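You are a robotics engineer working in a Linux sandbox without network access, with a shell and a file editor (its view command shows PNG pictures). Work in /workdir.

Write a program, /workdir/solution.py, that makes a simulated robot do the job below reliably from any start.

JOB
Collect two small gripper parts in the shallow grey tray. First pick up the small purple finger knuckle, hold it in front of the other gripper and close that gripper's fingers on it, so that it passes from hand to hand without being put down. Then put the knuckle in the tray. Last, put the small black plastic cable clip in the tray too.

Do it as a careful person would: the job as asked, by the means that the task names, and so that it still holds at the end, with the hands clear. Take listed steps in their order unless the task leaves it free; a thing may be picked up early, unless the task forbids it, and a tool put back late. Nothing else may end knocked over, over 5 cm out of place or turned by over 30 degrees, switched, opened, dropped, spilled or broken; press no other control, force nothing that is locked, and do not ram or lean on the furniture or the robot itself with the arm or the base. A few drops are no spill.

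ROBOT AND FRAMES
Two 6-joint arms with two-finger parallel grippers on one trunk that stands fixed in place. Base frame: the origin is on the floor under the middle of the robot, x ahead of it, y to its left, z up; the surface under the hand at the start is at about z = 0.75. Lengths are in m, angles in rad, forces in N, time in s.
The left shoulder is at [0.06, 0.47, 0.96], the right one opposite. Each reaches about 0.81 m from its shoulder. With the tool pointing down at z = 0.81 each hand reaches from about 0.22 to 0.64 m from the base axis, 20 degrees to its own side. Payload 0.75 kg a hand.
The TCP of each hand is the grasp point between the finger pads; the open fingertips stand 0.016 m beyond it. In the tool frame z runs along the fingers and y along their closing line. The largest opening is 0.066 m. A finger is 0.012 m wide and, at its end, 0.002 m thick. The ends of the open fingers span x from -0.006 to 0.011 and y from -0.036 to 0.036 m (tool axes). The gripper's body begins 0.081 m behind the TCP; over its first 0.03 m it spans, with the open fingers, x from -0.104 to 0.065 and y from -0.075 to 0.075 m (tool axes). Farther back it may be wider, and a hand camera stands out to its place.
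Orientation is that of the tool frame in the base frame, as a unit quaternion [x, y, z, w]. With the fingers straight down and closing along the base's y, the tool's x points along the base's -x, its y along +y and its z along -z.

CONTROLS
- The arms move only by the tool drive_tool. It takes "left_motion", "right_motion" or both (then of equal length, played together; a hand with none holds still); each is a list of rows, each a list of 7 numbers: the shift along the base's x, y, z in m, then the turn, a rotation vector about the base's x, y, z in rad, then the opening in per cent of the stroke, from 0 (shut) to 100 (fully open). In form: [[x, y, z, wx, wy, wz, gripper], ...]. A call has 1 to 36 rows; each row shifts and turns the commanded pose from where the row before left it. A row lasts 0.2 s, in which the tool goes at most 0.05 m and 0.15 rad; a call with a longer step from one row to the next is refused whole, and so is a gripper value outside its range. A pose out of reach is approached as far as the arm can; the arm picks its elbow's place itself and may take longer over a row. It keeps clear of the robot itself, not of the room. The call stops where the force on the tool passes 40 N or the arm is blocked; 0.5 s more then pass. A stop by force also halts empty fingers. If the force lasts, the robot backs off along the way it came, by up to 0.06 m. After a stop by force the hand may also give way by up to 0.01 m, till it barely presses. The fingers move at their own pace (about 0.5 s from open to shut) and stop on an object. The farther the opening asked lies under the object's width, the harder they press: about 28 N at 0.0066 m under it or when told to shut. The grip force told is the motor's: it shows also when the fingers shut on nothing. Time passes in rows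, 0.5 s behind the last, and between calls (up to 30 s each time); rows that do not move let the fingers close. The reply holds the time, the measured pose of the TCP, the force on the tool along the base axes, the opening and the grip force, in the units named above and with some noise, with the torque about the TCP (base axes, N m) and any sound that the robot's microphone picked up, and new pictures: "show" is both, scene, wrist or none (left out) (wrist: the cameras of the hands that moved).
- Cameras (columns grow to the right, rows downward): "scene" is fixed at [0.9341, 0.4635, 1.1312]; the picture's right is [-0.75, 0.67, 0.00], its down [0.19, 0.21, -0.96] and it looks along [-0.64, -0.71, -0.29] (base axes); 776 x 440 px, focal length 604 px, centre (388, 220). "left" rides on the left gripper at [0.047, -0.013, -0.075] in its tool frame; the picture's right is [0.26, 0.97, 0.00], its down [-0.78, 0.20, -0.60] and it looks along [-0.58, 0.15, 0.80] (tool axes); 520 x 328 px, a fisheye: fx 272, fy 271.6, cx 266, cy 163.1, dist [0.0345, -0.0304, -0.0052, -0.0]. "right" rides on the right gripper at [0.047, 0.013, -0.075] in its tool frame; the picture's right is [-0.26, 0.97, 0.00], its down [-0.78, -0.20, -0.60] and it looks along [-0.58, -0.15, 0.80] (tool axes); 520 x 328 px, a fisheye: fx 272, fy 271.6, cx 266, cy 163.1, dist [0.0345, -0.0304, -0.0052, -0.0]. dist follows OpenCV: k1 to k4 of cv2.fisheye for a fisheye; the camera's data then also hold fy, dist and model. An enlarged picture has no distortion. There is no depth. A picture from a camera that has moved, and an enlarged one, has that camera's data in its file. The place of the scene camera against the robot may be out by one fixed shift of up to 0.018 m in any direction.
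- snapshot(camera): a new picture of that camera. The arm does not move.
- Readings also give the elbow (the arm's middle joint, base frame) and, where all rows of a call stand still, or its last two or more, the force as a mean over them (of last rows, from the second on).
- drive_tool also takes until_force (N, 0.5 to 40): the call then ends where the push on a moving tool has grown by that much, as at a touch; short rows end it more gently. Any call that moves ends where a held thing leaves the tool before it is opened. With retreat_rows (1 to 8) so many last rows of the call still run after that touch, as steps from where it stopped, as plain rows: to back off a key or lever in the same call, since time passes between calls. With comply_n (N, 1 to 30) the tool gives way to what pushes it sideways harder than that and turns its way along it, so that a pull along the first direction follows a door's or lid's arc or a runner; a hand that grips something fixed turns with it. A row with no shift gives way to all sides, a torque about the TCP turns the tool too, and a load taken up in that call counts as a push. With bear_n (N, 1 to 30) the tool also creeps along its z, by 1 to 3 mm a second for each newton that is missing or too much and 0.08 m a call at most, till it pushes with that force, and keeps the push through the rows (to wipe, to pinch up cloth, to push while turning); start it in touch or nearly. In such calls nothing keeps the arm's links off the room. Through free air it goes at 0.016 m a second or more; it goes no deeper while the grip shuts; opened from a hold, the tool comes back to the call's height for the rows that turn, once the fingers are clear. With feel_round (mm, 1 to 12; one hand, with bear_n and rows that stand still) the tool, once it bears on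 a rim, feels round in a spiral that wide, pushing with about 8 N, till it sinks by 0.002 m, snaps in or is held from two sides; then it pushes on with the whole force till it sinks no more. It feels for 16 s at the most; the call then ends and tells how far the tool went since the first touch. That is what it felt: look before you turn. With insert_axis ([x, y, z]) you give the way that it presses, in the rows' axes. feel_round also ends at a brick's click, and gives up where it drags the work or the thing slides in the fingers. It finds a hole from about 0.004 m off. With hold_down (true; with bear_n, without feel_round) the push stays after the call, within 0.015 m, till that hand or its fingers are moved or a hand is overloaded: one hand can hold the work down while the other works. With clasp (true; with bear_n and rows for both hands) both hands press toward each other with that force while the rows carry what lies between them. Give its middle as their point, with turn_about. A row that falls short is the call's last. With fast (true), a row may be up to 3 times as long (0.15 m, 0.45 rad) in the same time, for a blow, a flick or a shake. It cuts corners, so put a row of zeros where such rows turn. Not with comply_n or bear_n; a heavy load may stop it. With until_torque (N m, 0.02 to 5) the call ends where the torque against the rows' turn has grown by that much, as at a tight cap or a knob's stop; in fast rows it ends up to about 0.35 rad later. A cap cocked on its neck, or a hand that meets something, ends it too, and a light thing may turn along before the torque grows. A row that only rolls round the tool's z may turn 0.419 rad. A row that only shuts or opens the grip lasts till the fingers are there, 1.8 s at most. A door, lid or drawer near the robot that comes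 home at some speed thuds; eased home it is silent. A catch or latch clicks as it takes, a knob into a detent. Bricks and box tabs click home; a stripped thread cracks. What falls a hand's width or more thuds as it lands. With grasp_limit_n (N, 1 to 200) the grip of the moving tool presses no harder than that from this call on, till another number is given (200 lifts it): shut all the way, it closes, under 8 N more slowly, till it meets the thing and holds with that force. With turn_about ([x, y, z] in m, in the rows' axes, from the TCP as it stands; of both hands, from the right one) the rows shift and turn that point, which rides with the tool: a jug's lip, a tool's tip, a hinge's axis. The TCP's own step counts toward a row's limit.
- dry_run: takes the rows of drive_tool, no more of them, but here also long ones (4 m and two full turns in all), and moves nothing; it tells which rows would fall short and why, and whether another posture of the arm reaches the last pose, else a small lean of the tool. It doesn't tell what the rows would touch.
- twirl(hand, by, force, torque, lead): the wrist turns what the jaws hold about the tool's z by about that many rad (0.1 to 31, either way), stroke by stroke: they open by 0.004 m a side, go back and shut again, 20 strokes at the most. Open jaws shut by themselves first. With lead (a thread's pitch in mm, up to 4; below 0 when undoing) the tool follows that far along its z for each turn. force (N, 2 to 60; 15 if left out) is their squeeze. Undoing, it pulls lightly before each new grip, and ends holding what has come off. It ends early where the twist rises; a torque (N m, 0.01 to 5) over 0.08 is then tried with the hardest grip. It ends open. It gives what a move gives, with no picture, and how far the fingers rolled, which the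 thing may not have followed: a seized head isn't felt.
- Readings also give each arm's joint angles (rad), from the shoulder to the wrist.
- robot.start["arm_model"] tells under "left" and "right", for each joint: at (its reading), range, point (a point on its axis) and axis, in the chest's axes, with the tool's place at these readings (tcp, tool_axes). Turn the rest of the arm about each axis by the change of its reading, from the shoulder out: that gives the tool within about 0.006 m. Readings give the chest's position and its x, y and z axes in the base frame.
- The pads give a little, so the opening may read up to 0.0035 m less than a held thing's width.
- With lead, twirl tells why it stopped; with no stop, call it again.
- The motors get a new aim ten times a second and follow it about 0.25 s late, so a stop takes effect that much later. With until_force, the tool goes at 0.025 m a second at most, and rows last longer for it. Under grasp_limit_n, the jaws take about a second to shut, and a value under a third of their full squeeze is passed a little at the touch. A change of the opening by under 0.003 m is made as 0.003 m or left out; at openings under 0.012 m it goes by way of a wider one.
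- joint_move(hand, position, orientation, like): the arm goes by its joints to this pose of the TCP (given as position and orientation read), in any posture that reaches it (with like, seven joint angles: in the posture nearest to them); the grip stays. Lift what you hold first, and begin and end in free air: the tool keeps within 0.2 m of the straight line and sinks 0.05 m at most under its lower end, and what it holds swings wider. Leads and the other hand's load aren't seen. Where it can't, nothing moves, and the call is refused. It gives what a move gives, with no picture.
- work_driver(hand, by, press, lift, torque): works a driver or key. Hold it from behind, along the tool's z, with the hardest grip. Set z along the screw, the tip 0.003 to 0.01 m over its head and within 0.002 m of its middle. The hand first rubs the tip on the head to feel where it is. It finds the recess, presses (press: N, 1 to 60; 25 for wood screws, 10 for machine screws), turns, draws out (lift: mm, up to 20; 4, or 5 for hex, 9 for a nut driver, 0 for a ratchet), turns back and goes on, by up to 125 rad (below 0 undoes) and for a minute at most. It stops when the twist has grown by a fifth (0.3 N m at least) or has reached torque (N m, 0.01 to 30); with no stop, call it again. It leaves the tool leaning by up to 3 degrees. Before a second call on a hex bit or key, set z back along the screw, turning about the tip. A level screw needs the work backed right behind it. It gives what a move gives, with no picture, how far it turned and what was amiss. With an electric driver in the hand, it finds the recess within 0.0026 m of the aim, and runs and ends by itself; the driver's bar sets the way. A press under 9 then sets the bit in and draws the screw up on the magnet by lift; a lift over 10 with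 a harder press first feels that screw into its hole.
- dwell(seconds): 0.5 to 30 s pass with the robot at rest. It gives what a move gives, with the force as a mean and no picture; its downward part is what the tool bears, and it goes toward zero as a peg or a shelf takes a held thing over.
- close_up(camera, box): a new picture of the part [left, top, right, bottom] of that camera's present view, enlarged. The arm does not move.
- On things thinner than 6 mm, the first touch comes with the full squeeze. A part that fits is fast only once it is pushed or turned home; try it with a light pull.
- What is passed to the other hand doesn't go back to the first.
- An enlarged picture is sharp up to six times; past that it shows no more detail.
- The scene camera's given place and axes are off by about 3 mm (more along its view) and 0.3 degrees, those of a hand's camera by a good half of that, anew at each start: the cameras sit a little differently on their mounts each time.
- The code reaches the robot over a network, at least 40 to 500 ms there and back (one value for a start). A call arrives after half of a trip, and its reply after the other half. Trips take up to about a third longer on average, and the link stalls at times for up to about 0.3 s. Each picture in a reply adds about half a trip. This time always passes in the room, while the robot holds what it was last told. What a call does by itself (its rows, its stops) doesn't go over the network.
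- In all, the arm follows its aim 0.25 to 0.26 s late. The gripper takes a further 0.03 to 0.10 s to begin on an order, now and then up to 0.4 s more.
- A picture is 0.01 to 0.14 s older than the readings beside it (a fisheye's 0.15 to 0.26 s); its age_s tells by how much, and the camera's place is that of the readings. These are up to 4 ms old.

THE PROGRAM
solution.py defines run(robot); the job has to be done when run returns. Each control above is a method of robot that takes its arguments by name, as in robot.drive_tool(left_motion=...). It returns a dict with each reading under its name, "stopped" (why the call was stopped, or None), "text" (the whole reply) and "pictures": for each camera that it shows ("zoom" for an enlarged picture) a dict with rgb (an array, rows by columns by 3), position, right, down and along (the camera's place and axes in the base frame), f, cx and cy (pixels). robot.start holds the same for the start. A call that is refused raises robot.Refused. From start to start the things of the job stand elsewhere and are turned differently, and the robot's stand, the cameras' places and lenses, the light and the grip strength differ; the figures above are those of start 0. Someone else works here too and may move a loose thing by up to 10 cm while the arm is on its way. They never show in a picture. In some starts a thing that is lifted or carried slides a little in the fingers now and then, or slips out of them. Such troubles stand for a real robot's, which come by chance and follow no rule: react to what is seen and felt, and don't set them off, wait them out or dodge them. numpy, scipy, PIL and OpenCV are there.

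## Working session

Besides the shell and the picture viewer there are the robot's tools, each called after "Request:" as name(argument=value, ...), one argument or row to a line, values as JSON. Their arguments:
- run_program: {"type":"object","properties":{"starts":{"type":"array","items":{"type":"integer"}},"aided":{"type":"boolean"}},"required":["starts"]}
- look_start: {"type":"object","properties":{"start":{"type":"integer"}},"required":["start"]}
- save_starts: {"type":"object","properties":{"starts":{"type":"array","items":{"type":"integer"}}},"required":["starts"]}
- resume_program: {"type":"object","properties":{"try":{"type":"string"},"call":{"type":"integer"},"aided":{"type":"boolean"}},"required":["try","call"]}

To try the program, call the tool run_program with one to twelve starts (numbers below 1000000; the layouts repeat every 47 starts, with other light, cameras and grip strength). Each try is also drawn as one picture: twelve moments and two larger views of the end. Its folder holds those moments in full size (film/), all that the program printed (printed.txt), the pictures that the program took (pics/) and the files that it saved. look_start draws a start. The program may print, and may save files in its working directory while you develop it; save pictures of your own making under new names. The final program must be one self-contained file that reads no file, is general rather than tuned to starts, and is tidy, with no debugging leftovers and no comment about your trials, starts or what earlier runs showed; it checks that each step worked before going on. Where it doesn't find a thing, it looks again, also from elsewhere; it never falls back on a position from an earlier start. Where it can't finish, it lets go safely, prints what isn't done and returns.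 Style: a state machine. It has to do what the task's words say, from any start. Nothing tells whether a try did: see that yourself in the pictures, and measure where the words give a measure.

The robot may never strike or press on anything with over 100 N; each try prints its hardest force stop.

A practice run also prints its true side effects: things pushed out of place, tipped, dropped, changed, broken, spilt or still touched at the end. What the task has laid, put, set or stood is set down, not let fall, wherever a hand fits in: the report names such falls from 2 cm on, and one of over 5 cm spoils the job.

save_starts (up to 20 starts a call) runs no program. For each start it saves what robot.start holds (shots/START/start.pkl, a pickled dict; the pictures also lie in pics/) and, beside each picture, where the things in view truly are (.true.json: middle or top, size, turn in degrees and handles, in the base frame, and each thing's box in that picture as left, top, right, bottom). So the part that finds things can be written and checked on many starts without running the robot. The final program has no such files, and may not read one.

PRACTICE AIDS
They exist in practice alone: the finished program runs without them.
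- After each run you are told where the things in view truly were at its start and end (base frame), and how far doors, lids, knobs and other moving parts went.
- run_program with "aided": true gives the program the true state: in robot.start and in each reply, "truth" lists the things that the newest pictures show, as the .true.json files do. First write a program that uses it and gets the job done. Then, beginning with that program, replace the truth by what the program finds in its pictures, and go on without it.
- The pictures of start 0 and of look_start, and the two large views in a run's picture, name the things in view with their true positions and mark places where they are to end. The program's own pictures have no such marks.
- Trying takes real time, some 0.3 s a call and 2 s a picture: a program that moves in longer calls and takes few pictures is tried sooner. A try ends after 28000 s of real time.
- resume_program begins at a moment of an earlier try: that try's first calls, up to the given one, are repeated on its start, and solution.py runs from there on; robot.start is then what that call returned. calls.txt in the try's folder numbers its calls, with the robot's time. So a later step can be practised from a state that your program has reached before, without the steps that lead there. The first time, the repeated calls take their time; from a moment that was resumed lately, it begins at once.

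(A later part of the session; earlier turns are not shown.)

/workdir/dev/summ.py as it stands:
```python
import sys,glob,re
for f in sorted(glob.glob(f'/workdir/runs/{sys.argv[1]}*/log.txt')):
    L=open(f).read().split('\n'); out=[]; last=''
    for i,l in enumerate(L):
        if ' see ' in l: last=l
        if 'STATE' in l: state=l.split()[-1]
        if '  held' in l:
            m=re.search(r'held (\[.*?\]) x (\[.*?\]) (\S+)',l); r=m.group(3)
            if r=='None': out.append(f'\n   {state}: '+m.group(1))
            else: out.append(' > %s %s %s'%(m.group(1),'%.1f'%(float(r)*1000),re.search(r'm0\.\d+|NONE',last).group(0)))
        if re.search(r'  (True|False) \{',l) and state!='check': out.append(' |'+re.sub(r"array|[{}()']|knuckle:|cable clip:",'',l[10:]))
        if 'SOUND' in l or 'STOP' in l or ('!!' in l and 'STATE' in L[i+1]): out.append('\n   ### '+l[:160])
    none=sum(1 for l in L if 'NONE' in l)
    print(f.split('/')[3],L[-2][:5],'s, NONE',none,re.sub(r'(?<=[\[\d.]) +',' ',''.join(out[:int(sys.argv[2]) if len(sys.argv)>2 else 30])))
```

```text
truly, at the end (base frame, m): small purple finger knuckle middle [0.55, -0.055, 0.76], turned 40.0 degrees; parts tray middle [0.527, -0.034, 0.76], turned 142.0 degrees; black cable clip middle [0.491, -0.03, 0.759], turned 43.0 degrees; large stepper motor shaft middle [0.296, -0.233, 0.809], turned to 0.0 degrees (shut 0.0, open 360.0); large stepper motor middle [0.295, -0.229, 0.775], turned 110.0 degrees; boom signal wire middle [0.535, -0.433, 0.98]; yellow motor strap middle [0.348, -0.238, 0.752], turned 63.0 degrees; boom servo wire middle [0.547, -0.438, 0.966]; boom forearm middle [0.517, -0.508, 1.056], turned to 0.0 degrees (shut 0.0, open 25.0); brown prototype board middle [0.35, -0.162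, 0.752], turned 59.0 degrees; boom upper link middle [0.512, -0.539, 0.987], turned to -0.0 degrees (shut 0.0, open 20.0); boom video cable middle [0.581, -0.444, 0.98]; boom turntable middle [0.557, -0.449, 0.852], turned to -0.0 degrees (shut 0.0, open 20.0); press lever middle [0.616, 0.43, 1.031], turned to -0.0 degrees (shut 0.0, open 125.0); camera head lead middle [0.626, -0.412, 1.01]; camera head middle [0.643, -0.364, 1.034], turned to 0.0 degrees (shut 0.0, open 40.0)
truly, parts that move: large stepper motor shaft turns from 0 (shut) to 360 (open) degrees: 0 at the start, 0 to 0 on the way, 0 at the end; camera head turns from 0 (shut) to 40 (open) degrees: 0 at the start, 0 to 0 on the way, 0 at the end; lens focus ring turns from 0 (shut) to 120 (open) degrees: 0 at the start, 0 to 0 on the way, 0 at the end; press lever turns from 0 (shut) to 125 (open) degrees: -0 at the start, -0 to -0 on the way, -0 at the end; boom turntable turns from 0 (shut) to 20 (open) degrees: -0 at the start, -0 to -0 on the way, -0 at the end; boom forearm turns from 0 (shut) to 25 (open) degrees: 0 at the start, 0 to 0 on the way, 0 at the end; boom upper link turns from 0 (shut) to 20 (open) degrees: -0 at the start, -0 to -0 on the way, -0 at the end; press ram slides from 0 (shut) to 34 (open) mm: 0 at the start, 0 to 0 on the way, 0 at the end
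Done: the knuckle has passed from hand to hand, and it and the clip lie in the tray.

start 101: the program ran to its end; ended at 135 s after 82 calls; force stops 0; side effects: none; picture: runs/011_start101/film.png
truly, at the start (base frame, m): small purple finger knuckle middle [0.289, 0.106, 0.756], turned 104.0 degrees; parts tray middle [0.511, -0.2, 0.76], turned -70.0 degrees; black cable clip middle [0.285, -0.114, 0.755], turned -165.0 degrees; boom signal wire middle [0.535, -0.433, 0.98]; boom servo wire middle [0.547, -0.438, 0.966]; boom video cable middle [0.581, -0.444, 0.98]; boom forearm middle [0.517, -0.508, 1.056], turned to 0.0 degrees (shut 0.0, open 25.0); camera head lead middle [0.626, -0.412, 1.01]; camera head middle [0.643, -0.364, 1.034], turned to 0.0 degrees (shut 0.0, open 40.0); large stepper motor shaft middle [0.296, -0.233, 0.809], turned to 0.0 degrees (shut 0.0, open 360.0); boom upper link middle [0.512, -0.539, 0.987], turned to -0.0 degrees (shut 0.0, open 20.0); boom turntable middle [0.557, -0.449, 0.852], turned to -0.0 degrees (shut 0.0, open 20.0); lens focus ring middle [0.672, -0.327, 1.041], turned to 0.0 degrees (shut 0.0, open 120.0); large stepper motor middle [0.295, -0.229, 0.775], turned 110.0 degrees; yellow motor strap middle [0.348, -0.238, 0.752], turned 63.0 degrees; brown prototype board middle [0.35, -0.162, 0.752], turned 59.0 degrees
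truly, at the end (base frame, m): small purple finger knuckle middle [0.5, -0.165, 0.76], turned 37.0 degrees; parts tray middle [0.511, -0.2, 0.76], turned -70.0 degrees; black cable clip middle [0.526, -0.219, 0.759], turned -150.0 degrees; large stepper motor shaft middle [0.296, -0.233, 0.809], turned to 0.0 degrees (shut 0.0, open 360.0); large stepper motor middle [0.295, -0.229, 0.775], turned 110.0 degrees; boom signal wire middle [0.535, -0.433, 0.98]; boom servo wire middle [0.547, -0.438, 0.966]; yellow motor strap middle [0.348, -0.238, 0.752], turned 63.0 degrees; boom forearm middle [0.517, -0.508, 1.056], turned to 0.0 degrees (shut 0.0, open 25.0); boom upper link middle [0.512, -0.539, 0.987], turned to -0.0 degrees (shut 0.0, open 20.0); boom video cable middle [0.581, -0.444, 0.98]; brown prototype board middle [0.35, -0.162, 0.752], turned 59.0 degrees; boom turntable middle [0.557, -0.449, 0.852], turned to -0.0 degrees (shut 0.0, open 20.0); press lever middle [0.616, 0.43, 1.031], turned to -0.0 degrees (shut 0.0, open 125.0); camera head lead middle [0.626, -0.412, 1.01]; camera head middle [0.643, -0.364, 1.034], turned to 0.0 degrees (shut 0.0, open 40.0)
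truly, parts that move: boom forearm turns from 0 (shut) to 25 (open) degrees: 0 at the start, 0 to 0 on the way, 0 at the end; camera head turns from 0 (shut) to 40 (open) degrees: 0 at the start, 0 to 0 on the way, 0 at the end; large stepper motor shaft turns from 0 (shut) to 360 (open) degrees: 0 at the start, 0 to 0 on the way, 0 at the end; boom upper link turns from 0 (shut) to 20 (open) degrees: -0 at the start, -0 to -0 on the way, -0 at the end; boom turntable turns from 0 (shut) to 20 (open) degrees: -0 at the start, -0 to -0 on the way, -0 at the end; lens focus ring turns from 0 (shut) to 120 (open) degrees: 0 at the start, 0 to 0 on the way, 0 at the end; press ram slides from 0 (shut) to 34 (open) mm: 0 at the start, 0 to 0 on the way, 0 at the end; press lever turns from 0 (shut) to 125 (open) degrees: -0 at the start, -0 to -0 on the way, -0 at the end
Done: the knuckle has passed from hand to hand, and it and the clip lie in the tray.

start 102: the program ran to its end; ended at 137 s after 86 calls; force stops 0; side effects: none; picture: runs/011_start102/film.png
truly, at the start (base frame, m): small purple finger knuckle middle [0.403, 0.021, 0.756], turned 83.0 degrees; parts tray middle [0.526, -0.149, 0.76], turned 111.0 degrees; black cable clip middle [0.27, -0.076, 0.755], turned 152.0 degrees; boom signal wire middle [0.535, -0.383, 0.98]; boom servo wire middle [0.547, -0.388, 0.966]; large stepper motor shaft middle [0.296, -0.183, 0.809], turned to 0.0 degrees (shut 0.0, open 360.0); boom video cable middle [0.581, -0.394, 0.98]; boom forearm middle [0.517, -0.458, 1.056], turned to 0.0 degrees (shut 0.0, open 25.0); large stepper motor middle [0.295, -0.179, 0.775], turned 110.0 degrees; yellow motor strap middle [0.348, -0.188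, 0.752], turned 63.0 degrees; boom upper link middle [0.512, -0.489, 0.987], turned to -0.0 degrees (shut 0.0, open 20.0); boom turntable middle [0.557, -0.399, 0.852], turned to -0.0 degrees (shut 0.0, open 20.0); camera head lead middle [0.626, -0.362, 1.01]; camera head middle [0.643, -0.314, 1.034], turned to 0.0 degrees (shut 0.0, open 40.0); brown prototype board middle [0.35, -0.112, 0.752], turned 59.0 degrees; lens focus ring middle [0.672, -0.277, 1.041], turned to 0.0 degrees (shut 0.0, open 120.0)
truly, at the end (base frame, m): small purple finger knuckle middle [0.515, -0.119, 0.76], turned 40.0 degrees; parts tray middle [0.526, -0.149, 0.76], turned 111.0 degrees; black cable clip middle [0.525, -0.173, 0.759], turned -144.0 degrees; large stepper motor shaft middle [0.296, -0.183, 0.809], turned to 0.0 degrees (shut 0.0, open 360.0); boom signal wire middle [0.535, -0.383, 0.98]; boom servo wire middle [0.547, -0.388, 0.966]; boom forearm middle [0.517, -0.458, 1.056], turned to 0.0 degrees (shut 0.0, open 25.0); boom upper link middle [0.512, -0.489, 0.987], turned to -0.0 degrees (shut 0.0, open 20.0); large stepper motor middle [0.295, -0.179, 0.775], turned 110.0 degrees; yellow motor strap middle [0.348, -0.188, 0.752], turned 63.0 degrees; boom video cable middle [0.581, -0.394, 0.98]; boom turntable middle [0.557, -0.399, 0.852], turned to -0.0 degrees (shut 0.0, open 20.0); camera head lead middle [0.626, -0.362, 1.01]; brown prototype board middle [0.35, -0.112, 0.752], turned 59.0 degrees; camera head middle [0.643, -0.314, 1.034], turned to 0.0 degrees (shut 0.0, open 40.0); grey motor cable middle [0.569, -0.496, 0.816]
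truly, parts that move: large stepper motor shaft turns from 0 (shut) to 360 (open) degrees: 0 at the start, 0 to 0 on the way, 0 at the end; boom forearm turns from 0 (shut) to 25 (open) degrees: 0 at the start, 0 to 0 on the way, 0 at the end; boom upper link turns from 0 (shut) to 20 (open) degrees: -0 at the start, -0 to -0 on the way, -0 at the end; boom turntable turns from 0 (shut) to 20 (open) degrees: -0 at the start, -0 to -0 on the way, -0 at the end; camera head turns from 0 (shut) to 40 (open) degrees: 0 at the start, 0 to 0 on the way, 0 at the end; lens focus ring turns from 0 (shut) to 120 (open) degrees: 0 at the start, 0 to 0 on the way, 0 at the end; press lever turns from 0 (shut) to 125 (open) degrees: -0 at the start, -0 to -0 on the way, -0 at the end; gear motor shaft turns from 0 (shut) to 360 (open) degrees: 0 at the start, 0 to 0 on the way, 0 at the end
Done: the knuckle has passed from hand to hand, and it and the clip lie in the tray.

start 104: the program ran to its end; ended at 140 s after 94 calls; force stops 0; side effects: none; picture: runs/011_start104/film.png
truly, at the start (base frame, m): small purple finger knuckle middle [0.494, 0.095, 0.756], turned 47.0 degrees; parts tray middle [0.577, -0.047, 0.76], turned 1.0 degrees; black cable clip middle [0.261, 0.044, 0.755], turned -106.0 degrees; large stepper motor shaft middle [0.296, -0.183, 0.809], turned to 0.0 degrees (shut 0.0, open 360.0); large stepper motor middle [0.295, -0.179, 0.775], turned 110.0 degrees; brown prototype board middle [0.35, -0.111, 0.752], turned 59.0 degrees; yellow motor strap middle [0.348, -0.187, 0.752], turned 63.0 degrees; boom signal wire middle [0.535, -0.383, 0.98]; boom servo wire middle [0.547, -0.388, 0.966]; camera head middle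 [0.643, -0.314, 1.034], turned to 0.0 degrees (shut 0.0, open 40.0); lens focus ring middle [0.672, -0.277, 1.041], turned to 0.0 degrees (shut 0.0, open 120.0); boom video cable middle [0.581, -0.394, 0.98]; camera head lead middle [0.626, -0.362, 1.01]; boom forearm middle [0.517, -0.458, 1.056], turned to 0.0 degrees (shut 0.0, open 25.0); boom turntable middle [0.557, -0.399, 0.852], turned to -0.0 degrees (shut 0.0, open 20.0); boom upper link middle [0.512, -0.489, 0.987], turned to -0.0 degrees (shut 0.0, open 20.0)
truly, at the end (base frame, m): small purple finger knuckle middle [0.601, -0.044, 0.76], turned 32.0 degrees; parts tray middle [0.578, -0.047, 0.76], turned 2.0 degrees; black cable clip middle [0.552, -0.051, 0.759], turned -144.0 degrees; large stepper motor shaft middle [0.296, -0.183, 0.809], turned to 0.0 degrees (shut 0.0, open 360.0); boom signal wire middle [0.535, -0.383, 0.98]; boom servo wire middle [0.547, -0.388, 0.966]; large stepper motor middle [0.295, -0.179, 0.775], turned 110.0 degrees; boom forearm middle [0.517, -0.458, 1.056], turned to 0.0 degrees (shut 0.0, open 25.0); boom upper link middle [0.512, -0.489, 0.987], turned to -0.0 degrees (shut 0.0, open 20.0); yellow motor strap middle [0.348, -0.187, 0.752], turned 63.0 degrees; boom video cable middle [0.581, -0.394, 0.98]; boom turntable middle [0.557, -0.399, 0.852], turned to -0.0 degrees (shut 0.0, open 20.0); brown prototype board middle [0.35, -0.111, 0.752], turned 59.0 degrees; camera head lead middle [0.626, -0.362, 1.01]; camera head middle [0.643, -0.314, 1.034], turned to 0.0 degrees (shut 0.0, open 40.0); press lever middle [0.616, 0.48, 1.031], turned to -0.0 degrees (shut 0.0, open 125.0)
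truly, parts that move: large stepper motor shaft turns from 0 (shut) to 360 (open) degrees: 0 at the start, 0 to 0 on the way, 0 at the end; camera head turns from 0 (shut) to 40 (open) degrees: 0 at the start, 0 to 0 on the way, 0 at the end; lens focus ring turns from 0 (shut) to 120 (open) degrees: 0 at the start, 0 to 0 on the way, 0 at the end; boom forearm turns from 0 (shut) to 25 (open) degrees: 0 at the start, 0 to 0 on the way, 0 at the end; boom turntable turns from 0 (shut) to 20 (open) degrees: -0 at the start, -0 to -0 on the way, -0 at the end; boom upper link turns from 0 (shut) to 20 (open) degrees: -0 at the start, -0 to -0 on the way, -0 at the end; press lever turns from 0 (shut) to 125 (open) degrees: -0 at the start, -0 to -0 on the way, -0 at the end; press ram slides from 0 (shut) to 34 (open) mm: 0 at the start, 0 to 0 on the way, 0 at the end
Done: the knuckle has passed from hand to hand, and it and the clip lie in the tray.

start 117: the program ran to its end; ended at 150 s after 93 calls; force stops 0; side effects: none; picture: runs/011_start117/film.png
truly, at the start (base frame, m): small purple finger knuckle middle [0.41, 0.126, 0.756], turned -169.0 degrees; parts tray middle [0.623, -0.108, 0.76], turned -86.0 degrees; black cable clip middle [0.462, -0.123, 0.755], turned 141.0 degrees; large stepper motor shaft middle [0.296, -0.233, 0.809], turned to 0.0 degrees (shut 0.0, open 360.0); large stepper motor middle [0.295, -0.229, 0.775], turned 110.0 degrees; brown prototype board middle [0.35, -0.162, 0.752], turned 59.0 degrees; yellow motor strap middle [0.348, -0.238, 0.752], turned 63.0 degrees; boom signal wire middle [0.535, -0.433, 0.98]; boom servo wire middle [0.547, -0.438, 0.966]; camera head middle [0.643, -0.364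, 1.034], turned to 0.0 degrees (shut 0.0, open 40.0); lens focus ring middle [0.672, -0.327, 1.041], turned to 0.0 degrees (shut 0.0, open 120.0); boom video cable middle [0.581, -0.444, 0.98]; camera head lead middle [0.626, -0.412, 1.01]; boom turntable middle [0.557, -0.449, 0.852], turned to -0.0 degrees (shut 0.0, open 20.0); boom forearm middle [0.517, -0.508, 1.056], turned to 0.0 degrees (shut 0.0, open 25.0); boom upper link middle [0.512, -0.539, 0.987], turned to -0.0 degrees (shut 0.0, open 20.0)
truly, at the end (base frame, m): small purple finger knuckle middle [0.619, -0.076, 0.76], turned 5.0 degrees; parts tray middle [0.623, -0.109, 0.76], turned -87.0 degrees; black cable clip middle [0.633, -0.127, 0.759], turned -150.0 degrees; large stepper motor shaft middle [0.296, -0.233, 0.809], turned to 0.0 degrees (shut 0.0, open 360.0); large stepper motor middle [0.295, -0.229, 0.775], turned 110.0 degrees; boom signal wire middle [0.535, -0.433, 0.98]; boom servo wire middle [0.547, -0.438, 0.966]; yellow motor strap middle [0.348, -0.238, 0.752], turned 63.0 degrees; boom forearm middle [0.517, -0.508, 1.056], turned to 0.0 degrees (shut 0.0, open 25.0); boom upper link middle [0.512, -0.539, 0.987], turned to -0.0 degrees (shut 0.0, open 20.0); boom video cable middle [0.581, -0.444, 0.98]; brown prototype board middle [0.35, -0.162, 0.752], turned 59.0 degrees; boom turntable middle [0.557, -0.449, 0.852], turned to -0.0 degrees (shut 0.0, open 20.0); camera head lead middle [0.626, -0.412, 1.01]; camera head middle [0.643, -0.364, 1.034], turned to 0.0 degrees (shut 0.0, open 40.0); lens focus ring middle [0.672, -0.327, 1.041], turned to 0.0 degrees (shut 0.0, open 120.0)
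truly, parts that move: large stepper motor shaft turns from 0 (shut) to 360 (open) degrees: 0 at the start, 0 to 0 on the way, 0 at the end; camera head turns from 0 (shut) to 40 (open) degrees: 0 at the start, 0 to 0 on the way, 0 at the end; lens focus ring turns from 0 (shut) to 120 (open) degrees: 0 at the start, 0 to 0 on the way, 0 at the end; boom turntable turns from 0 (shut) to 20 (open) degrees: -0 at the start, -0 to -0 on the way, -0 at the end; boom forearm turns from 0 (shut) to 25 (open) degrees: 0 at the start, 0 to 0 on the way, 0 at the end; boom upper link turns from 0 (shut) to 20 (open) degrees: -0 at the start, -0 to -0 on the way, -0 at the end; press ram slides from 0 (shut) to 34 (open) mm: 0 at the start, 0 to 0 on the way, 0 at the end; press lever turns from 0 (shut) to 125 (open) degrees: -0 at the start, -0 to -0 on the way, -0 at the end
pick_clip: the cable clip is no longer where it was
Done: the knuckle has passed from hand to hand, and it and the clip lie in the tray.

start 118: the program ran to its end; ended at 131 s after 83 calls; force stops 0; side effects: none; picture: runs/011_start118/film.png
truly, at the start (base frame, m): small purple finger knuckle middle [0.288, 0.01, 0.756], turned -155.0 degrees; parts tray middle [0.512, -0.04, 0.76], turned -129.0 degrees; black cable clip middle [0.352, -0.161, 0.755], turned -30.0 degrees; large stepper motor shaft middle [0.296, -0.283, 0.809], turned to 0.0 degrees (shut 0.0, open 360.0); large stepper motor middle [0.295, -0.279, 0.775], turned 110.0 degrees; brown prototype board middle [0.35, -0.211, 0.752], turned 59.0 degrees; yellow motor strap middle [0.348, -0.287, 0.752], turned 63.0 degrees; boom signal wire middle [0.535, -0.483, 0.98]; camera head middle [0.643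, -0.414, 1.034], turned to 0.0 degrees (shut 0.0, open 40.0); lens focus ring middle [0.672, -0.377, 1.041], turned to 0.0 degrees (shut 0.0, open 120.0); press ram middle [0.69, 0.34, 0.903], slid to 0.0 (shut 0.0, open 0.034); boom video cable middle [0.581, -0.494, 0.98]
truly, at the end (base frame, m): small purple finger knuckle middle [0.54, -0.026, 0.76], turned 49.0 degrees; parts tray middle [0.512, -0.04, 0.76], turned -129.0 degrees; black cable clip middle [0.492, -0.067, 0.759], turned 36.0 degrees; large stepper motor shaft middle [0.296, -0.283, 0.809], turned to 0.0 degrees (shut 0.0, open 360.0); large stepper motor middle [0.295, -0.279, 0.775], turned 110.0 degrees; yellow motor strap middle [0.348, -0.287, 0.752], turned 63.0 degrees; brown prototype board middle [0.35, -0.211, 0.752], turned 59.0 degrees; boom servo wire middle [0.547, -0.488, 0.966]; boom forearm middle [0.517, -0.558, 1.056], turned to 0.0 degrees (shut 0.0, open 25.0); boom video cable middle [0.581, -0.494, 0.98]; boom upper link middle [0.512, -0.589, 0.987], turned to -0.0 degrees (shut 0.0, open 20.0); boom turntable middle [0.557, -0.499, 0.852], turned to -0.0 degrees (shut 0.0, open 20.0); camera head middle [0.643, -0.414, 1.034], turned to 0.0 degrees (shut 0.0, open 40.0); lens focus ring middle [0.672, -0.377, 1.041], turned to 0.0 degrees (shut 0.0, open 120.0); press ram middle [0.69, 0.34, 0.903], slid to 0.0 (shut 0.0, open 0.034); black base cable middle [0.549, -0.585, 0.781]
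truly, parts that move: large stepper motor shaft turns from 0 (shut) to 360 (open) degrees: 0 at the start, 0 to 0 on the way, 0 at the end; camera head turns from 0 (shut) to 40 (open) degrees: 0 at the start, 0 to 0 on the way, 0 at the end; lens focus ring turns from 0 (shut) to 120 (open) degrees: 0 at the start, 0 to 0 on the way, 0 at the end; press ram slides from 0 (shut) to 34 (open) mm: 0 at the start, 0 to 0 on the way, 0 at the end; boom forearm turns from 0 (shut) to 25 (open) degrees: 0 at the start, 0 to 0 on the way, 0 at the end; boom upper link turns from 0 (shut) to 20 (open) degrees: -0 at the start, -0 to -0 on the way, -0 at the end; boom turntable turns from 0 (shut) to 20 (open) degrees: -0 at the start, -0 to -0 on the way, -0 at the end
Done: the knuckle has passed from hand to hand, and it and the clip lie in the tray.

start 119: the program ran to its end; ended at 138 s after 83 calls; force stops 0; side effects: none; picture: runs/011_start119/film.png
truly, at the start (base frame, m): small purple finger knuckle middle [0.289, -0.01, 0.756], turned -83.0 degrees; parts tray middle [0.62, -0.203, 0.76], turned 80.0 degrees; black cable clip middle [0.354, -0.063, 0.755], turned 86.0 degrees; large stepper motor shaft middle [0.296, -0.283, 0.809], turned to 0.0 degrees (shut 0.0, open 360.0); boom signal wire middle [0.535, -0.483, 0.98]; boom servo wire middle [0.547, -0.488, 0.966]; camera head middle [0.643, -0.414, 1.034], turned to 0.0 degrees (shut 0.0, open 40.0); large stepper motor middle [0.295, -0.279, 0.775], turned 110.0 degrees; lens focus ring middle [0.672, -0.377, 1.041], turned to 0.0 degrees (shut 0.0, open 120.0); boom video cable middle [0.581, -0.494, 0.98]; boom forearm middle [0.517, -0.558, 1.056], turned to 0.0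 degrees (shut 0.0, open 25.0); camera head lead middle [0.626, -0.462, 1.01]; yellow motor strap middle [0.348, -0.288, 0.752], turned 63.0 degrees; brown prototype board middle [0.35, -0.212, 0.752], turned 59.0 degrees; boom upper link middle [0.512, -0.589, 0.987], turned to -0.0 degrees (shut 0.0, open 20.0); boom turntable middle [0.557, -0.499, 0.852], turned to -0.0 degrees (shut 0.0, open 20.0)
truly, at the end (base frame, m): small purple finger knuckle middle [0.613, -0.231, 0.76], turned 24.0 degrees; parts tray middle [0.62, -0.203, 0.76], turned 80.0 degrees; black cable clip middle [0.613, -0.178, 0.759], turned 28.0 degrees; large stepper motor shaft middle [0.296, -0.283, 0.809], turned to 0.0 degrees (shut 0.0, open 360.0); large stepper motor middle [0.295, -0.279, 0.775], turned 110.0 degrees; yellow motor strap middle [0.348, -0.288, 0.752], turned 63.0 degrees; brown prototype board middle [0.35, -0.212, 0.752], turned 59.0 degrees; boom signal wire middle [0.535, -0.483, 0.98]; boom servo wire middle [0.547, -0.488, 0.966]; boom forearm middle [0.517, -0.558, 1.056], turned to 0.0 degrees (shut 0.0, open 25.0); boom video cable middle [0.581, -0.494, 0.98]; boom upper link middle [0.512, -0.589, 0.987], turned to -0.0 degrees (shut 0.0, open 20.0); boom turntable middle [0.557, -0.499, 0.852], turned to -0.0 degrees (shut 0.0, open 20.0); camera head lead middle [0.626, -0.462, 1.01]; camera head middle [0.643, -0.414, 1.034], turned to 0.0 degrees (shut 0.0, open 40.0); lens focus ring middle [0.672, -0.377, 1.041], turned to 0.0 degrees (shut 0.0, open 120.0)
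truly, parts that move: large stepper motor shaft turns from 0 (shut) to 360 (open) degrees: 0 at the start, 0 to 0 on the way, 0 at the end; camera head turns from 0 (shut) to 40 (open) degrees: 0 at the start, 0 to 0 on the way, 0 at the end; lens focus ring turns from 0 (shut) to 120 (open) degrees: 0 at the start, 0 to 0 on the way, 0 at the end; boom forearm turns from 0 (shut) to 25 (open) degrees: 0 at the start, 0 to 0 on the way, 0 at the end; boom upper link turns from 0 (shut) to 20 (open) degrees: -0 at the start, -0 to -0 on the way, -0 at the end; boom turntable turns from 0 (shut) to 20 (open) degrees: -0 at the start, -0 to -0 on the way, -0 at the end; press ram slides from 0 (shut) to 34 (open) mm: 0 at the start, 0 to 0 on the way, 0 at the end
Done: the knuckle has passed from hand to hand, and it and the clip lie in the tray.

start 121: the program ran to its end; ended at 159 s after 92 calls; force stops 0; side effects: none; picture: runs/011_start121/film.png
truly, at the start (base frame, m): small purple finger knuckle middle [0.358, 0.129, 0.756], turned -109.0 degrees; parts tray middle [0.508, -0.176, 0.76], turned -125.0 degrees; black cable clip middle [0.427, -0.038, 0.755], turned 119.0 degrees; large stepper motor shaft middle [0.296, -0.183, 0.809], turned to 0.0 degrees (shut 0.0, open 360.0); large stepper motor middle [0.295, -0.179, 0.775], turned 110.0 degrees; brown prototype board middle [0.35, -0.112, 0.752], turned 59.0 degrees; yellow motor strap middle [0.348, -0.188, 0.752], turned 63.0 degrees; boom signal wire middle [0.535, -0.383, 0.98]; boom servo wire middle [0.547, -0.388, 0.966]; camera head middle [0.643, -0.314, 1.034], turned to 0.0 degrees (shut 0.0, open 40.0); boom video cable middle [0.581, -0.394, 0.98];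 boom forearm middle [0.517, -0.458, 1.056], turned to 0.0 degrees (shut 0.0, open 25.0); lens focus ring middle [0.672, -0.277, 1.041], turned to 0.0 degrees (shut 0.0, open 120.0); camera head lead middle [0.626, -0.362, 1.01]; boom upper link middle [0.512, -0.489, 0.987], turned to -0.0 degrees (shut 0.0, open 20.0); boom turntable middle [0.557, -0.399, 0.852], turned to -0.0 degrees (shut 0.0, open 20.0)
truly, at the end (base frame, m): small purple finger knuckle middle [0.499, -0.2, 0.76], turned 18.0 degrees; parts tray middle [0.509, -0.175, 0.76], turned -125.0 degrees; black cable clip middle [0.527, -0.147, 0.759], turned 34.0 degrees; boom signal wire middle [0.535, -0.383, 0.98]; large stepper motor shaft middle [0.296, -0.183, 0.809], turned to 0.0 degrees (shut 0.0, open 360.0); boom servo wire middle [0.547, -0.388, 0.966]; boom forearm middle [0.517, -0.458, 1.056], turned to 0.0 degrees (shut 0.0, open 25.0); boom upper link middle [0.512, -0.489, 0.987], turned to -0.0 degrees (shut 0.0, open 20.0); large stepper motor middle [0.295, -0.179, 0.775], turned 110.0 degrees; boom video cable middle [0.581, -0.394, 0.98]; yellow motor strap middle [0.348, -0.188, 0.752], turned 63.0 degrees; boom turntable middle [0.557, -0.399, 0.852], turned to -0.0 degrees (shut 0.0, open 20.0); camera head lead middle [0.626, -0.362, 1.01]; brown prototype board middle [0.35, -0.112, 0.752], turned 59.0 degrees; camera head middle [0.643, -0.314, 1.034], turned to 0.0 degrees (shut 0.0, open 40.0); orange motor wire middle [0.579, -0.482, 0.805]
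truly, parts that move: large stepper motor shaft turns from 0 (shut) to 360 (open) degrees: 0 at the start, 0 to 0 on the way, 0 at the end; camera head turns from 0 (shut) to 40 (open) degrees: 0 at the start, 0 to 0 on the way, 0 at the end; boom forearm turns from 0 (shut) to 25 (open) degrees: 0 at the start, 0 to 0 on the way, 0 at the end; lens focus ring turns from 0 (shut) to 120 (open) degrees: 0 at the start, 0 to 0 on the way, 0 at the end; boom upper link turns from 0 (shut) to 20 (open) degrees: -0 at the start, -0 to -0 on the way, -0 at the end; boom turntable turns from 0 (shut) to 20 (open) degrees: -0 at the start, -0 to -0 on the way, -0 at the end; press lever turns from 0 (shut) to 125 (open) degrees: -0 at the start, -0 to -0 on the way, -0 at the end
Done: the knuckle has passed from hand to hand, and it and the clip lie in the tray.

start 122: the program ran to its end; ended at 130 s after 85 calls; force stops 0; side effects: none; picture: runs/011_start122/film.png
truly, at the start (base frame, m): small purple finger knuckle middle [0.273, 0.046, 0.756], turned 36.0 degrees; parts tray middle [0.512, -0.286, 0.76], turned 54.0 degrees; black cable clip middle [0.378, -0.041, 0.755], turned -29.0 degrees; boom signal wire middle [0.535, -0.483, 0.98]; large stepper motor shaft middle [0.296, -0.283, 0.809], turned to 0.0 degrees (shut 0.0, open 360.0); boom servo wire middle [0.547, -0.488, 0.966]; camera head middle [0.643, -0.414, 1.034], turned to 0.0 degrees (shut 0.0, open 40.0); boom video cable middle [0.581, -0.494, 0.98]; lens focus ring middle [0.672, -0.377, 1.041], turned to 0.0 degrees (shut 0.0, open 120.0); boom forearm middle [0.517, -0.558, 1.056], turned to 0.0 degrees (shut 0.0, open 25.0); camera head lead middle [0.626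, -0.462, 1.01]; large stepper motor middle [0.295, -0.279, 0.775], turned 110.0 degrees; yellow motor strap middle [0.348, -0.288, 0.752], turned 63.0 degrees; brown prototype board middle [0.35, -0.212, 0.752], turned 59.0 degrees; boom upper link middle [0.512, -0.589, 0.987], turned to -0.0 degrees (shut 0.0, open 20.0); boom turntable middle [0.557, -0.499, 0.852], turned to -0.0 degrees (shut 0.0, open 20.0)
truly, at the end (base frame, m): small purple finger knuckle middle [0.505, -0.312, 0.76], turned 21.0 degrees; parts tray middle [0.512, -0.286, 0.76], turned 54.0 degrees; black cable clip middle [0.526, -0.268, 0.759], turned 19.0 degrees; large stepper motor shaft middle [0.296, -0.283, 0.809], turned to 0.0 degrees (shut 0.0, open 360.0); large stepper motor middle [0.295, -0.279, 0.775], turned 110.0 degrees; yellow motor strap middle [0.348, -0.288, 0.752], turned 63.0 degrees; brown prototype board middle [0.35, -0.212, 0.752], turned 59.0 degrees; boom signal wire middle [0.535, -0.483, 0.98]; boom servo wire middle [0.547, -0.488, 0.966]; boom forearm middle [0.517, -0.558, 1.056], turned to 0.0 degrees (shut 0.0, open 25.0); boom video cable middle [0.581, -0.494, 0.98]; boom upper link middle [0.512, -0.589, 0.987], turned to -0.0 degrees (shut 0.0, open 20.0); boom turntable middle [0.557, -0.499, 0.852], turned to -0.0 degrees (shut 0.0, open 20.0); camera head middle [0.643, -0.414, 1.034], turned to 0.0 degrees (shut 0.0, open 40.0); lens focus ring middle [0.672, -0.377, 1.041], turned to 0.0 degrees (shut 0.0, open 120.0); press ram middle [0.69, 0.34, 0.903], slid to 0.0 (shut 0.0, open 0.034)
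truly, parts that move: large stepper motor shaft turns from 0 (shut) to 360 (open) degrees: 0 at the start, 0 to 0 on the way, 0 at the end; camera head turns from 0 (shut) to 40 (open) degrees: 0 at the start, 0 to 0 on the way, 0 at the end; lens focus ring turns from 0 (shut) to 120 (open) degrees: 0 at the start, 0 to 0 on the way, 0 at the end; boom forearm turns from 0 (shut) to 25 (open) degrees: 0 at the start, 0 to 0 on the way, 0 at the end; boom upper link turns from 0 (shut) to 20 (open) degrees: -0 at the start, -0 to -0 on the way, -0 at the end; boom turntable turns from 0 (shut) to 20 (open) degrees: -0 at the start, -0 to -0 on the way, -0 at the end; press ram slides from 0 (shut) to 34 (open) mm: 0 at the start, 0 to 0 on the way, 0 at the end
Done: the knuckle has passed from hand to hand, and it and the clip lie in the tray.
```

```bash
cd /workdir/dev; python summ.py 011 30 | cut -c1-330; grep -n -B12 -A12 '!! place ' ../runs/011_start95/log.txt | cut -c1-170 | head -60
```

```text
011_start100 153.4 s, NONE 1 
   pick_knuckle: [-7.9 0. -5.1] > [-8. 0.2 -4.6] 0.7 m0.88 > [-9.4 -0.2 -4. ] 1.7 m0.91
   hand_over: [-9.5 -0.5 3.6] > [-9.6 -0.2 4.3] 1.3 m0.99 |True knuckle: [-32.3,   1.4,  10.5]
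   pick_clip: [ 3.6 -0. -2.5] > [ 3.6 0.1 -2.3] 0.4 m0.86 |True knuckle: [-32.3,   1.4,  10.5], cable clip: [30.7, 20.2,  9.6]
011_start101 134.7 s, NONE 2 
   pick_knuckle: [-9.9 0.1 -4.5] > [-9.9 -0.2 -4. ] 0.6 m0.98 > [-11.7 -0.6 -3.5] 2.0 m0.91
   hand_over: [-8.6 -0.1 0.8] > [-8.1 -0.6 1.6] 1.2 m0.96 |True knuckle: [36. , -3.5, 10.5]
   pick_clip: [-4.6 0. -2.6] > [-5.5 -0.6 -0.1] 3.5 m0.95 |True knuckle: [36. , -3.5, 10.5], cable clip: [-23. ,  -6.8,  10.7]
011_start102 136.7 s, NONE 1 
   pick_knuckle: [ 8.1 -0.1 -4.9] > [ 8.5 0. -5.3] 0.8 m0.96 > [ 9.5 -0.1 -4.7] 1.1 m0.99
   hand_over: [-9.4 -0. 1.3] > [-9.1 -0. 3.4] 2.4 m0.91 |True knuckle: [31.9, -1.4,  9.9]
   pick_clip: [-4.2 0. -2.6] > [-4.5 -0.3 -0.8] 2.6 m0.96 |True knuckle: [31.9, -1.4,  9.9], cable clip: [-22.1,  11.6,  11. ]
011_start104 139.7 s, NONE 4 
   pick_knuckle: [ 8.4 -0.2 -2.7] > [ 9.4 0.1 -3.7] 1.9 m0.99 > [10.1 0.1 -3.6] 0.7 m0.99
   hand_over: [-8.8 -0. -0.1] > [-8.5 0.3 0.9] 1.2 m0.97 |True knuckle: [23.7,  2.7, 11.8]
   pick_clip: [-4.4 0.1 -3. ] > [-4.4 0.1 -3. ] 0.0 NONE |True knuckle: [23.7,  2.7, 11.8], cable clip: [-27.6,  -4.8,   9. ]
011_start117 150.3 s, NONE 1 
   pick_knuckle: [-9. -0. -3.9] > [-9.8 0.4 -3.9] 1.7 m0.93 > [-10.2 0.8 -2.6] 1.7 m0.88
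   hand_over: [-8.2 0.1 2.7] > [-7.5 -0.7 2.9] 1.2 m0.96 |True knuckle: [33.3, -1.4, 10.2]
   ###  98.5 !! pick_clip the cable clip is no longer where it was
   pick_clip: [-2.9 -0. -3.6] > [-4.4 -0.6 -1.7] 3.1 m0.94 |True knuckle: [33.3, -1.4, 10.2], cable clip: [-20.8,  -6.1,  10.6]
011_start118 130.8 s, NONE 1 
   pick_knuckle: [-10.9 -0. -2.8] > [-10.5 1.7 -2.4] 5.2 m0.89 > [-10.6 2.8 -1.9] 1.2 m0.97
   hand_over: [-8. 0.1 1.4] > [-7.3 -0.1 2. ] 1.0 m0.96 |True knuckle: [ 29.8, -13.1,  11.6]
   pick_clip: [ 3.7 -0. -2.6] > [ 3.8 -0.2 -0.6] 2.3 m0.89 |True knuckle: [ 29.8, -13.1,  11.6], cable clip: [-35.1,  -1.3,   8.9]
011_start119 138.3 s, NONE 1 
   pick_knuckle: [ 8.5 -0.1 -5.6] > [ 9.2 0.7 -5.2] 1.2 m0.87 > [10.6 0.6 -4.5] 1.6 m0.97
   hand_over: [-9.9 -0. 1.8] > [-14.2 -1.7 5.5] 7.5 m0.51 |True knuckle: [-28.7,   1.2,  10.1]
   pick_clip: [ 5.5 -0. -2.7] > [ 5.2 -0.4 -2.4] 1.0 m0.85 |True knuckle: [-28.7,   1.2,  10.1], cable clip: [20.8, 13. , 10.5]
011_start121 159.2 s, NONE 1 
   pick_knuckle: [-9.9 -0. -4.4] > [-10.1 -0. -4.5] 0.3 m0.99 > [-10.4 -0.7 -3.8] 1.1 m0.88
   hand_over: [-11.1 -0.1 1.1] > [-11.5 -1.8 4. ] 5.9 m0.99 |True knuckle: [-26. ,  -7.2,  11.3]
   pick_clip: [ 4. -0. -1.6] > [ 3.8 0.3 -0.4] 1.7 m0.86 |True knuckle: [-26. ,  -7.2,  11.3], cable clip: [31.5,  1.4,  9.8]
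011_start122 129.7 s, NONE 1 
   pick_knuckle: [ 9. -0. -5.4] > [ 9.2 0.2 -5.3] 0.8 m0.93 > [ 9.8 0.5 -4.5] 1.1 m0.99
   hand_over: [-9.2 0.1 2.6] > [-9. 0.1 3. ] 0.8 m0.98 |True knuckle: [-25.7, -11.1,   9.2]
   pick_clip: [ 3.2 0. -1. ] > [2.6 0.4 0.2] 1.8 m0.90 |True knuckle: [-25.7, -11.1,   9.2], cable clip: [19.8,  1.2, 11.3]
011_start95 148.9 s, NONE 1 
   pick_knuckle: [10.4 -0. -4.8] > [10.2 -1.4 -4.5] 4.6 m0.99 > [10.8 -1.7 -3. ] 2.4 m0.98
   hand_over: [-7.6 -0.1 0.2] > [-7.6 2.4 2.7] 7.4 m0.96
   ###  76.1 !! place_knuckle the tray is not where it was seen > [-7.9 2. 2.6] 0.6 m0.98 |True knuckle: [36.6,  6. ,  9.9]
   pick_clip: [-3.7 0. -3.8] > [-3.2 -0.3 -2.8] 3.3 m0.66 |True knuckle: [36.6,  6. ,  9.9], cable clip: [-36.4,   1.9,  11. ]
011_start96 177.7 s, NONE 1 
   pick_knuckle: [ 8.3 -0.3 -3.3] > [ 8.8 0.3 -3.5] 1.0 m0.78 > [10.2 0.9 -2.4] 1.9 m0.99
   hand_over: [-9.9 0. 2.5] > [-8.3 0.2 3. ] 1.9 m0.90 |True knuckle: [28. ,  9.8,  9.8]
   ### 119.0 !! pick_clip the cable clip is no longer where it was
   pick_clip: [-6.5 -0.2 -0.8] > [-5.9 1.2 -0.3] 1.7 m0.71 |True knuckle: [28. ,  9.8,  9.8], cable clip: [-15.8,  -3.9,  10.9]Traceback (most recent call last):
  File "/workdir/dev/summ.py", line 10, in <module>
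    else: out.append(' > %s %s %s'%(m.group(1),'%.1f'%(float(r)*1000),re.search(r'm0\.\d+|NONE',last).group(0)))
                                                                      ^^^^^^^^^^^^^^^^^^^^^^^^^^^^^^^^^^^^^
AttributeError: 'NoneType' object has no attribute 'group'
```

```bash
cd /workdir/dev; sed -i "s/r'm0\\\\.\\\\d+|NONE'/r'm[01]\\\\.\\\\d+|NONE'/" summ.py; python summ.py 011_start99 | cut -c1-330; grep -B12 -A16 '!! place_kn' ../runs/011_start95/log.txt | cut -c1-170; grep -B14 -A10 '!! place_clip' ../runs/011_start99/log.txt | cut -c1-200
```

```text
011_start99 175.1 s, NONE 0 
   pick_knuckle: [ 8.5 1.2 -0.6] > [ 8.5 1.5 -0.8] 0.9 m1.00 > [ 8.4 2.1 -0. ] 1.8 m0.97
   hand_over: [-7.9 -0.1 0.4] > [-8.3 -1.7 1.6] 4.7 m0.88 |True knuckle: [31.4,  5.5, 11. ]
   pick_clip: [8.2 0.2 0.8]
   ### 120.2 STOP stopped in row 7 (right hand): the held thing left the tool; the commanded pose is now the measured one | time_s: 120.2 left_position: [0.3043, 0.3
   ### 120.2 !! place_clip the part has slipped from the right hand
   pick_clip: [-1.5 -0. 0.5] > [-1. -0.3 4. ] 3.9 m0.94 |True knuckle: [31.4,  5.5, 11. ], cable clip: [-26.8,   7.4,  10.3]
 58.1   left grip 28 -> 28.1
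 60.5   left move [440.5  55.8 942. ] tilt 82 err [ 0.6 -0.5  1.9] 0.4deg n 1 F [ 6.7 -4.3 -2.8]
 68.1   left move [300. 330. 980.] tilt 0 err [-0.7 -1.3  0.3] 0.2deg n 1 F [ 2.8  0.1 -0.3]
 68.1   left travel [300. 330. 980.] tilt 0 err [-0.7 -1.3  0.3] 0.2deg n 1 F [ 2.8  0.1 -0.3]
 68.1 STATE place_knuckle
 76.1   right move [ 565.4 -145.7  865.8] tilt 15 err [0.7 1.6 1.5] 0.6deg n 1 F [18.2 12.6  1.1]
 76.1   right travel [ 565.4 -145.7  865.8] tilt 15 err [0.7 1.6 1.5] 0.6deg n 1 F [18.2 12.6  1.1]
 76.1  DO check_hold right knuckle
 76.1   see 14 follow knuckle m0.96 [ 571.6 -137.8  866.7] tilt 164 yaw -131 sh14 (0.1s)
 76.1    held [-7.6  2.4  2.7] x [ 82.1 -26.3 -50.7] 0.00741856562526569
 76.1   see 15 recognise_tray  NONE (0.1s)
 76.1   see 16 recognise_tray  m1.00 [ 622.2 -111.3  760.4] tilt 1 yaw 6 sh99 (0.1s)
 76.1 !! place_knuckle the tray is not where it was seen
 76.1 STATE recover
 76.1 STATE place_knuckle
 78.6   right travel [ 552.  -156.6  892. ] tilt 15 err [-0.   0.8  4.8] 0.4deg n 1 F [ 2.   0.5 -0.6]
 78.6  DO check_hold right knuckle
 78.6   see 17 follow knuckle m0.98 [ 557.9 -149.6  896.4] tilt 163 yaw -132 sh14 (0.1s)
 78.6    held [-7.9  2.   2.6] x [ 82.3 -25.9 -50.5] 0.000630492567087066
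 78.6   see 18 recognise_tray  m0.51 [ 619.2 -105.3  769.2] tilt 1 yaw 5 sh99 (0.1s)
 85.7   right move [ 644.8 -100.2  795.3] tilt 35 err [-1.8 -0.1 -1.2] 0.7deg n 3 F [-17.  -11.2  -0.5]
 85.7   see 19 recognise_tray  m0.34 [ 620.4 -104.3  769.1] tilt 2 yaw 6 sh99 (0.2s)
 88.5   right move [645.8 -98.9 760.2] tilt 35 err [ 1.1 -0.9  0.3] 0.5deg n 1 F [2.7 2.3 0.1]
 89.9   right grip 27 -> 26.8
 92.3   right move [647.  -99.8 800.8] tilt 36 err [0.  0.8 1.3] 0.3deg n 1 F [14.1  8.3 -0.2]
 93.7   right grip 66 -> 65.8
 93.7  DO lies_in_tray knuckle
 97.9   right move [ 550.3 -149.3  892. ] tilt 15 err [-1.3 -0.2 -0.2] 0.2deg n 1 F [-1.6 -0.6 -2.8]
 97.9   right travel [ 550.3 -149.3  892. ] tilt 15 err [-1.3 -0.2 -0.2] 0.2deg n 1 F [-1.6 -0.6 -2.8]
102.5   right travel [383.1   7.7 821.4] tilt 16 err [0.2 3.  5.2] 0.7deg n 1 F [ 8.2 16.4  0.5]
102.5   see 17 recognise cable clip m0.90 [420.8  12.3 753.3] tilt 0 yaw -7 sh12 (0.1s)
102.5  DO take right cable clip   
105.3   right move [417.6  10.7 781.2] tilt 16 err [-0.2 -1.7  0.8] 0.6deg n 1 F [ -9.  -16.4  -0.1]
105.3   see 18 follow cable clip m0.97 [421.1  12.3 753.2] tilt 0 yaw -7 sh12 (0.0s)
111.5   right move [425.8  11.7 752.2] tilt 16 err [1.7 0.8 0.2] 0.6deg n 3 F [-7.2 -8.9 -0.1]
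111.5   see 19 follow cable clip m0.96 [421.5  12.4 753. ] tilt 1 yaw -7 sh12 (0.0s)
113.4   right grip 15 -> 15.0
115.0   right grip 0 -> 11.5
115.0    held [8.2 0.2 0.8] x [-96.6  -1.4  25.8] None
117.5   right move [429.3  13.5 796.1] tilt 16 err [-1.1 -0.5 -4.1] 0.4deg n 1 F [ 7.5 11.6 -1.2]
117.5 STATE place_clip
120.2   STOP stopped in row 7 (right hand): the held thing left the tool; the commanded pose is now the measured one | time_s: 120.2 left_position: [0.3043, 0.3305, 0.9942] left_orientation: [0.261, 0
120.2   right travel [ 498.5 -112.1  871.1] tilt 10 err [-29.5  68.2 -20.2] 23.5deg n 1 F [ 9.4 11.2  2.6]
120.2 !! place_clip the part has slipped from the right hand
120.2 STATE recover
122.2   right grip 28 -> 28.2
124.5   right move [459.7 -47.7 899.5] tilt 12 err [ 0.1 -0.1 -2.4] 0.6deg n 1 F [-12.9 -14.3  -5.9]
126.5   right grip 66 -> 65.9
126.5 STATE pick_clip
126.5   see 20 recognise cable clip m0.88 [378.5  67.9 753.6] tilt 1 yaw -133 sh12 (0.1s)
130.3   right travel [347.2  34.8 817.5] tilt 20 err [ 0.7 -1.3  2.9] 0.5deg n 1 F [ 5.   8.4 -0.9]
130.3   see 21 recognise cable clip m0.90 [383.2  74.1 752.4] tilt 0 yaw -133 sh12 (0.1s)
130.3  DO take right cable clip   
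134.8   right move [374.1  64.3 778.9] tilt 20 err [1.1 1.2 0.2] 0.7deg n 2 F [ 8.1 14.4 -0.9]
```

View /workdir/runs/011_start95/sheet0.jpg

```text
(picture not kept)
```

```bash
cd /workdir/dev; head -24 ../runs/011_start99/log.txt | cut -c1-170; echo; grep -B14 -A3 '!! place_clip' ../runs/010_start64/log.txt | cut -c1-200; grep -A12 '130.3  DO take' ../runs/011_start99/log.txt | cut -c1-170
```

```text
  0.0 STATE survey
  0.0   see 0 find_fingers  m0.99 [ 310.4  161.2 1047.7] tilt 179 yaw -180 sh96 (0.0s)
  0.0   see 1 find_fingers  m0.79 [ 333.9 -111.8  973.3] tilt 179 yaw -180 sh96 (0.0s)
  0.0   see 2 recognise_tray  m1.00 [534.6 -81.8 764.6] tilt 1 yaw 14 sh99 (0.1s)
  0.0    tips [array([ 4.4, -1.9, 14. ]), array([ 1.7, -0.4, 19.1])]
  0.0 STATE pick_knuckle
  0.0   see 3 recognise knuckle m0.88 [520.   76.1 752.4] tilt 0 yaw -108 sh14 (0.2s)
  5.6   right travel [ 300. -330.  980.] tilt 0 err [0.3 1.7 4.5] 1.0deg n 1 F [6.  5.4 2. ]
 11.7   left move [518.3  87.5 830.7] tilt 16 err [-0.9 -0.5 -3.1] 0.2deg n 1 F [ 20.9 -15.    0. ]
 11.7   left travel [518.3  87.5 830.7] tilt 16 err [-0.9 -0.5 -3.1] 0.2deg n 1 F [ 20.9 -15.    0. ]
 11.7   see 4 recognise knuckle m0.94 [528.4  80.5 756.9] tilt 1 yaw 69 sh14 (0.2s)
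 11.7  DO take left knuckle   
 16.3   left move [530.7  96.1 783.7] tilt 15 err [-1.2  0.1 -1.8] 0.4deg n 2 F [11.8 -7.8 -1.7]
 16.3   see 5 follow knuckle m0.99 [527.8  80.8 756.9] tilt 1 yaw 69 sh14 (0.1s)
 20.8   left move [530.8  88.4 754.9] tilt 15 err [-0.6  0.8 -1. ] 0.4deg n 2 F [-5.8  4.8  0. ]
 20.8   see 6 follow knuckle m0.97 [527.4  80.7 757. ] tilt 1 yaw 69 sh14 (0.1s)
 22.8   left grip 17 -> 17.0
 24.3   left grip 0 -> 12.8
 24.3    held [ 8.5  1.2 -0.6] x [-95.9 -15.4 -24. ] None
 26.9   left move [531.1  88.2 794.5] tilt 15 err [ 1.8 -1.4  1.4] 0.2deg n 1 F [11.9 -8.9  0.2]
 26.9 STATE hand_over
 26.9  DO check_hold left knuckle
 26.9   see 7 follow knuckle m1.00 [529.6  79.4 798.6] tilt 3 yaw 69 sh14 (0.1s)
 26.9    held [ 8.5  1.5 -0.8] x [-95.5 -15.4 -25.2] 0.0009498315339143268

102.5   see 20 follow cable clip m0.96 [414.2 -25.5 753.5] tilt 4 yaw 115 sh12 (0.0s)
104.8   right move [412.5 -21.8 750.3] tilt 2 err [-0.3  0.1  1. ] 0.4deg n 1 F [ 0.  -0.8 -1.5]
104.8   see 21 follow cable clip m0.96 [413.4 -24.1 752.7] tilt 4 yaw 116 sh12 (0.1s)
109.7   right move [411.7 -20.4 749.6] tilt 2 err [-1.8 -2.1 -1.4] 0.5deg n 3 F [-6.6 -8.3 -0.8]
109.7   see 22 follow cable clip m0.96 [413.3 -24.  752.8] tilt 4 yaw 115 sh12 (0.0s)
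114.5   right move [411.6 -20.3 749.6] tilt 2 err [ 0.6 -0.1 -1.3] 0.3deg n 3 F [ 3.2  5.9 -1.4]
114.5   see 23 follow cable clip m0.96 [413.4 -23.8 753.1] tilt 4 yaw 116 sh12 (0.0s)
116.0   right grip 15 -> 15.0
117.2   right grip 0 -> 11.7
117.2    held [ 4.7 -0.  -2.2] x [-99.6   0.4   8.9] None
119.5   right move [412.9 -18.7 791.1] tilt 2 err [ 0.3  0.  -0.4] 0.4deg n 1 F [6.6 7.4 1.1]
119.5 STATE place_clip
123.4   STOP stopped in row 14 (right hand): the held thing left the tool; the commanded pose is now the measured one | time_s: 123.4 left_position: [0.3042, 0.3294, 0.9943] left_orientation: [0.261, 
123.4   right travel [ 548.  -105.   859.7] tilt 20 err [-27.3  23.9  -9.9] 18.0deg n 1 F [-9.  -7.2 -2.1]
123.4 !! place_clip the part has slipped from the right hand
123.4 STATE recover
124.7   right grip 28 -> 28.1
126.9   right move [510.  -88.2 897.4] tilt 15 err [ 0.5  0.7 -2.6] 0.3deg n 1 F [6.7 5.6 1. ]
130.3  DO take right cable clip   
134.8   right move [374.1  64.3 778.9] tilt 20 err [1.1 1.2 0.2] 0.7deg n 2 F [ 8.1 14.4 -0.9]
134.8   see 22 follow cable clip m0.96 [383.8  73.9 753. ] tilt 1 yaw -133 sh12 (0.0s)
139.3   right move [381.8  71.7 751.4] tilt 21 err [0.3 1.2 0.7] 0.2deg n 2 F [ -7.1 -11.3  -0.8]
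139.3   see 23 follow cable clip m0.95 [384.1  74.  752.7] tilt 0 yaw -133 sh12 (0.0s)
141.2   right grip 15 -> 15.0
142.8   right grip 0 -> 11.5
142.8    held [-1.5 -0.   0.5] x [ 93.7   0.2 -34.8] None
145.3   right move [382.7  73.3 792.6] tilt 21 err [ 1.1  1.6 -2.4] 0.3deg n 1 F [ 6.   9.7 -2.8]
145.3 STATE place_clip
150.6   right move [ 486.5 -121.9  898.9] tilt 10 err [ 2.  -0.5  1.5] 0.3deg n 1 F [5.6 6.1 0. ]
150.6   right travel [ 486.5 -121.9  898.9] tilt 10 err [ 2.  -0.5  1.5] 0.3deg n 1 F [5.6 6.1 0. ]
150.6  DO check_hold right cable clip
```

View /workdir/runs/011_start99/sheet0.jpg

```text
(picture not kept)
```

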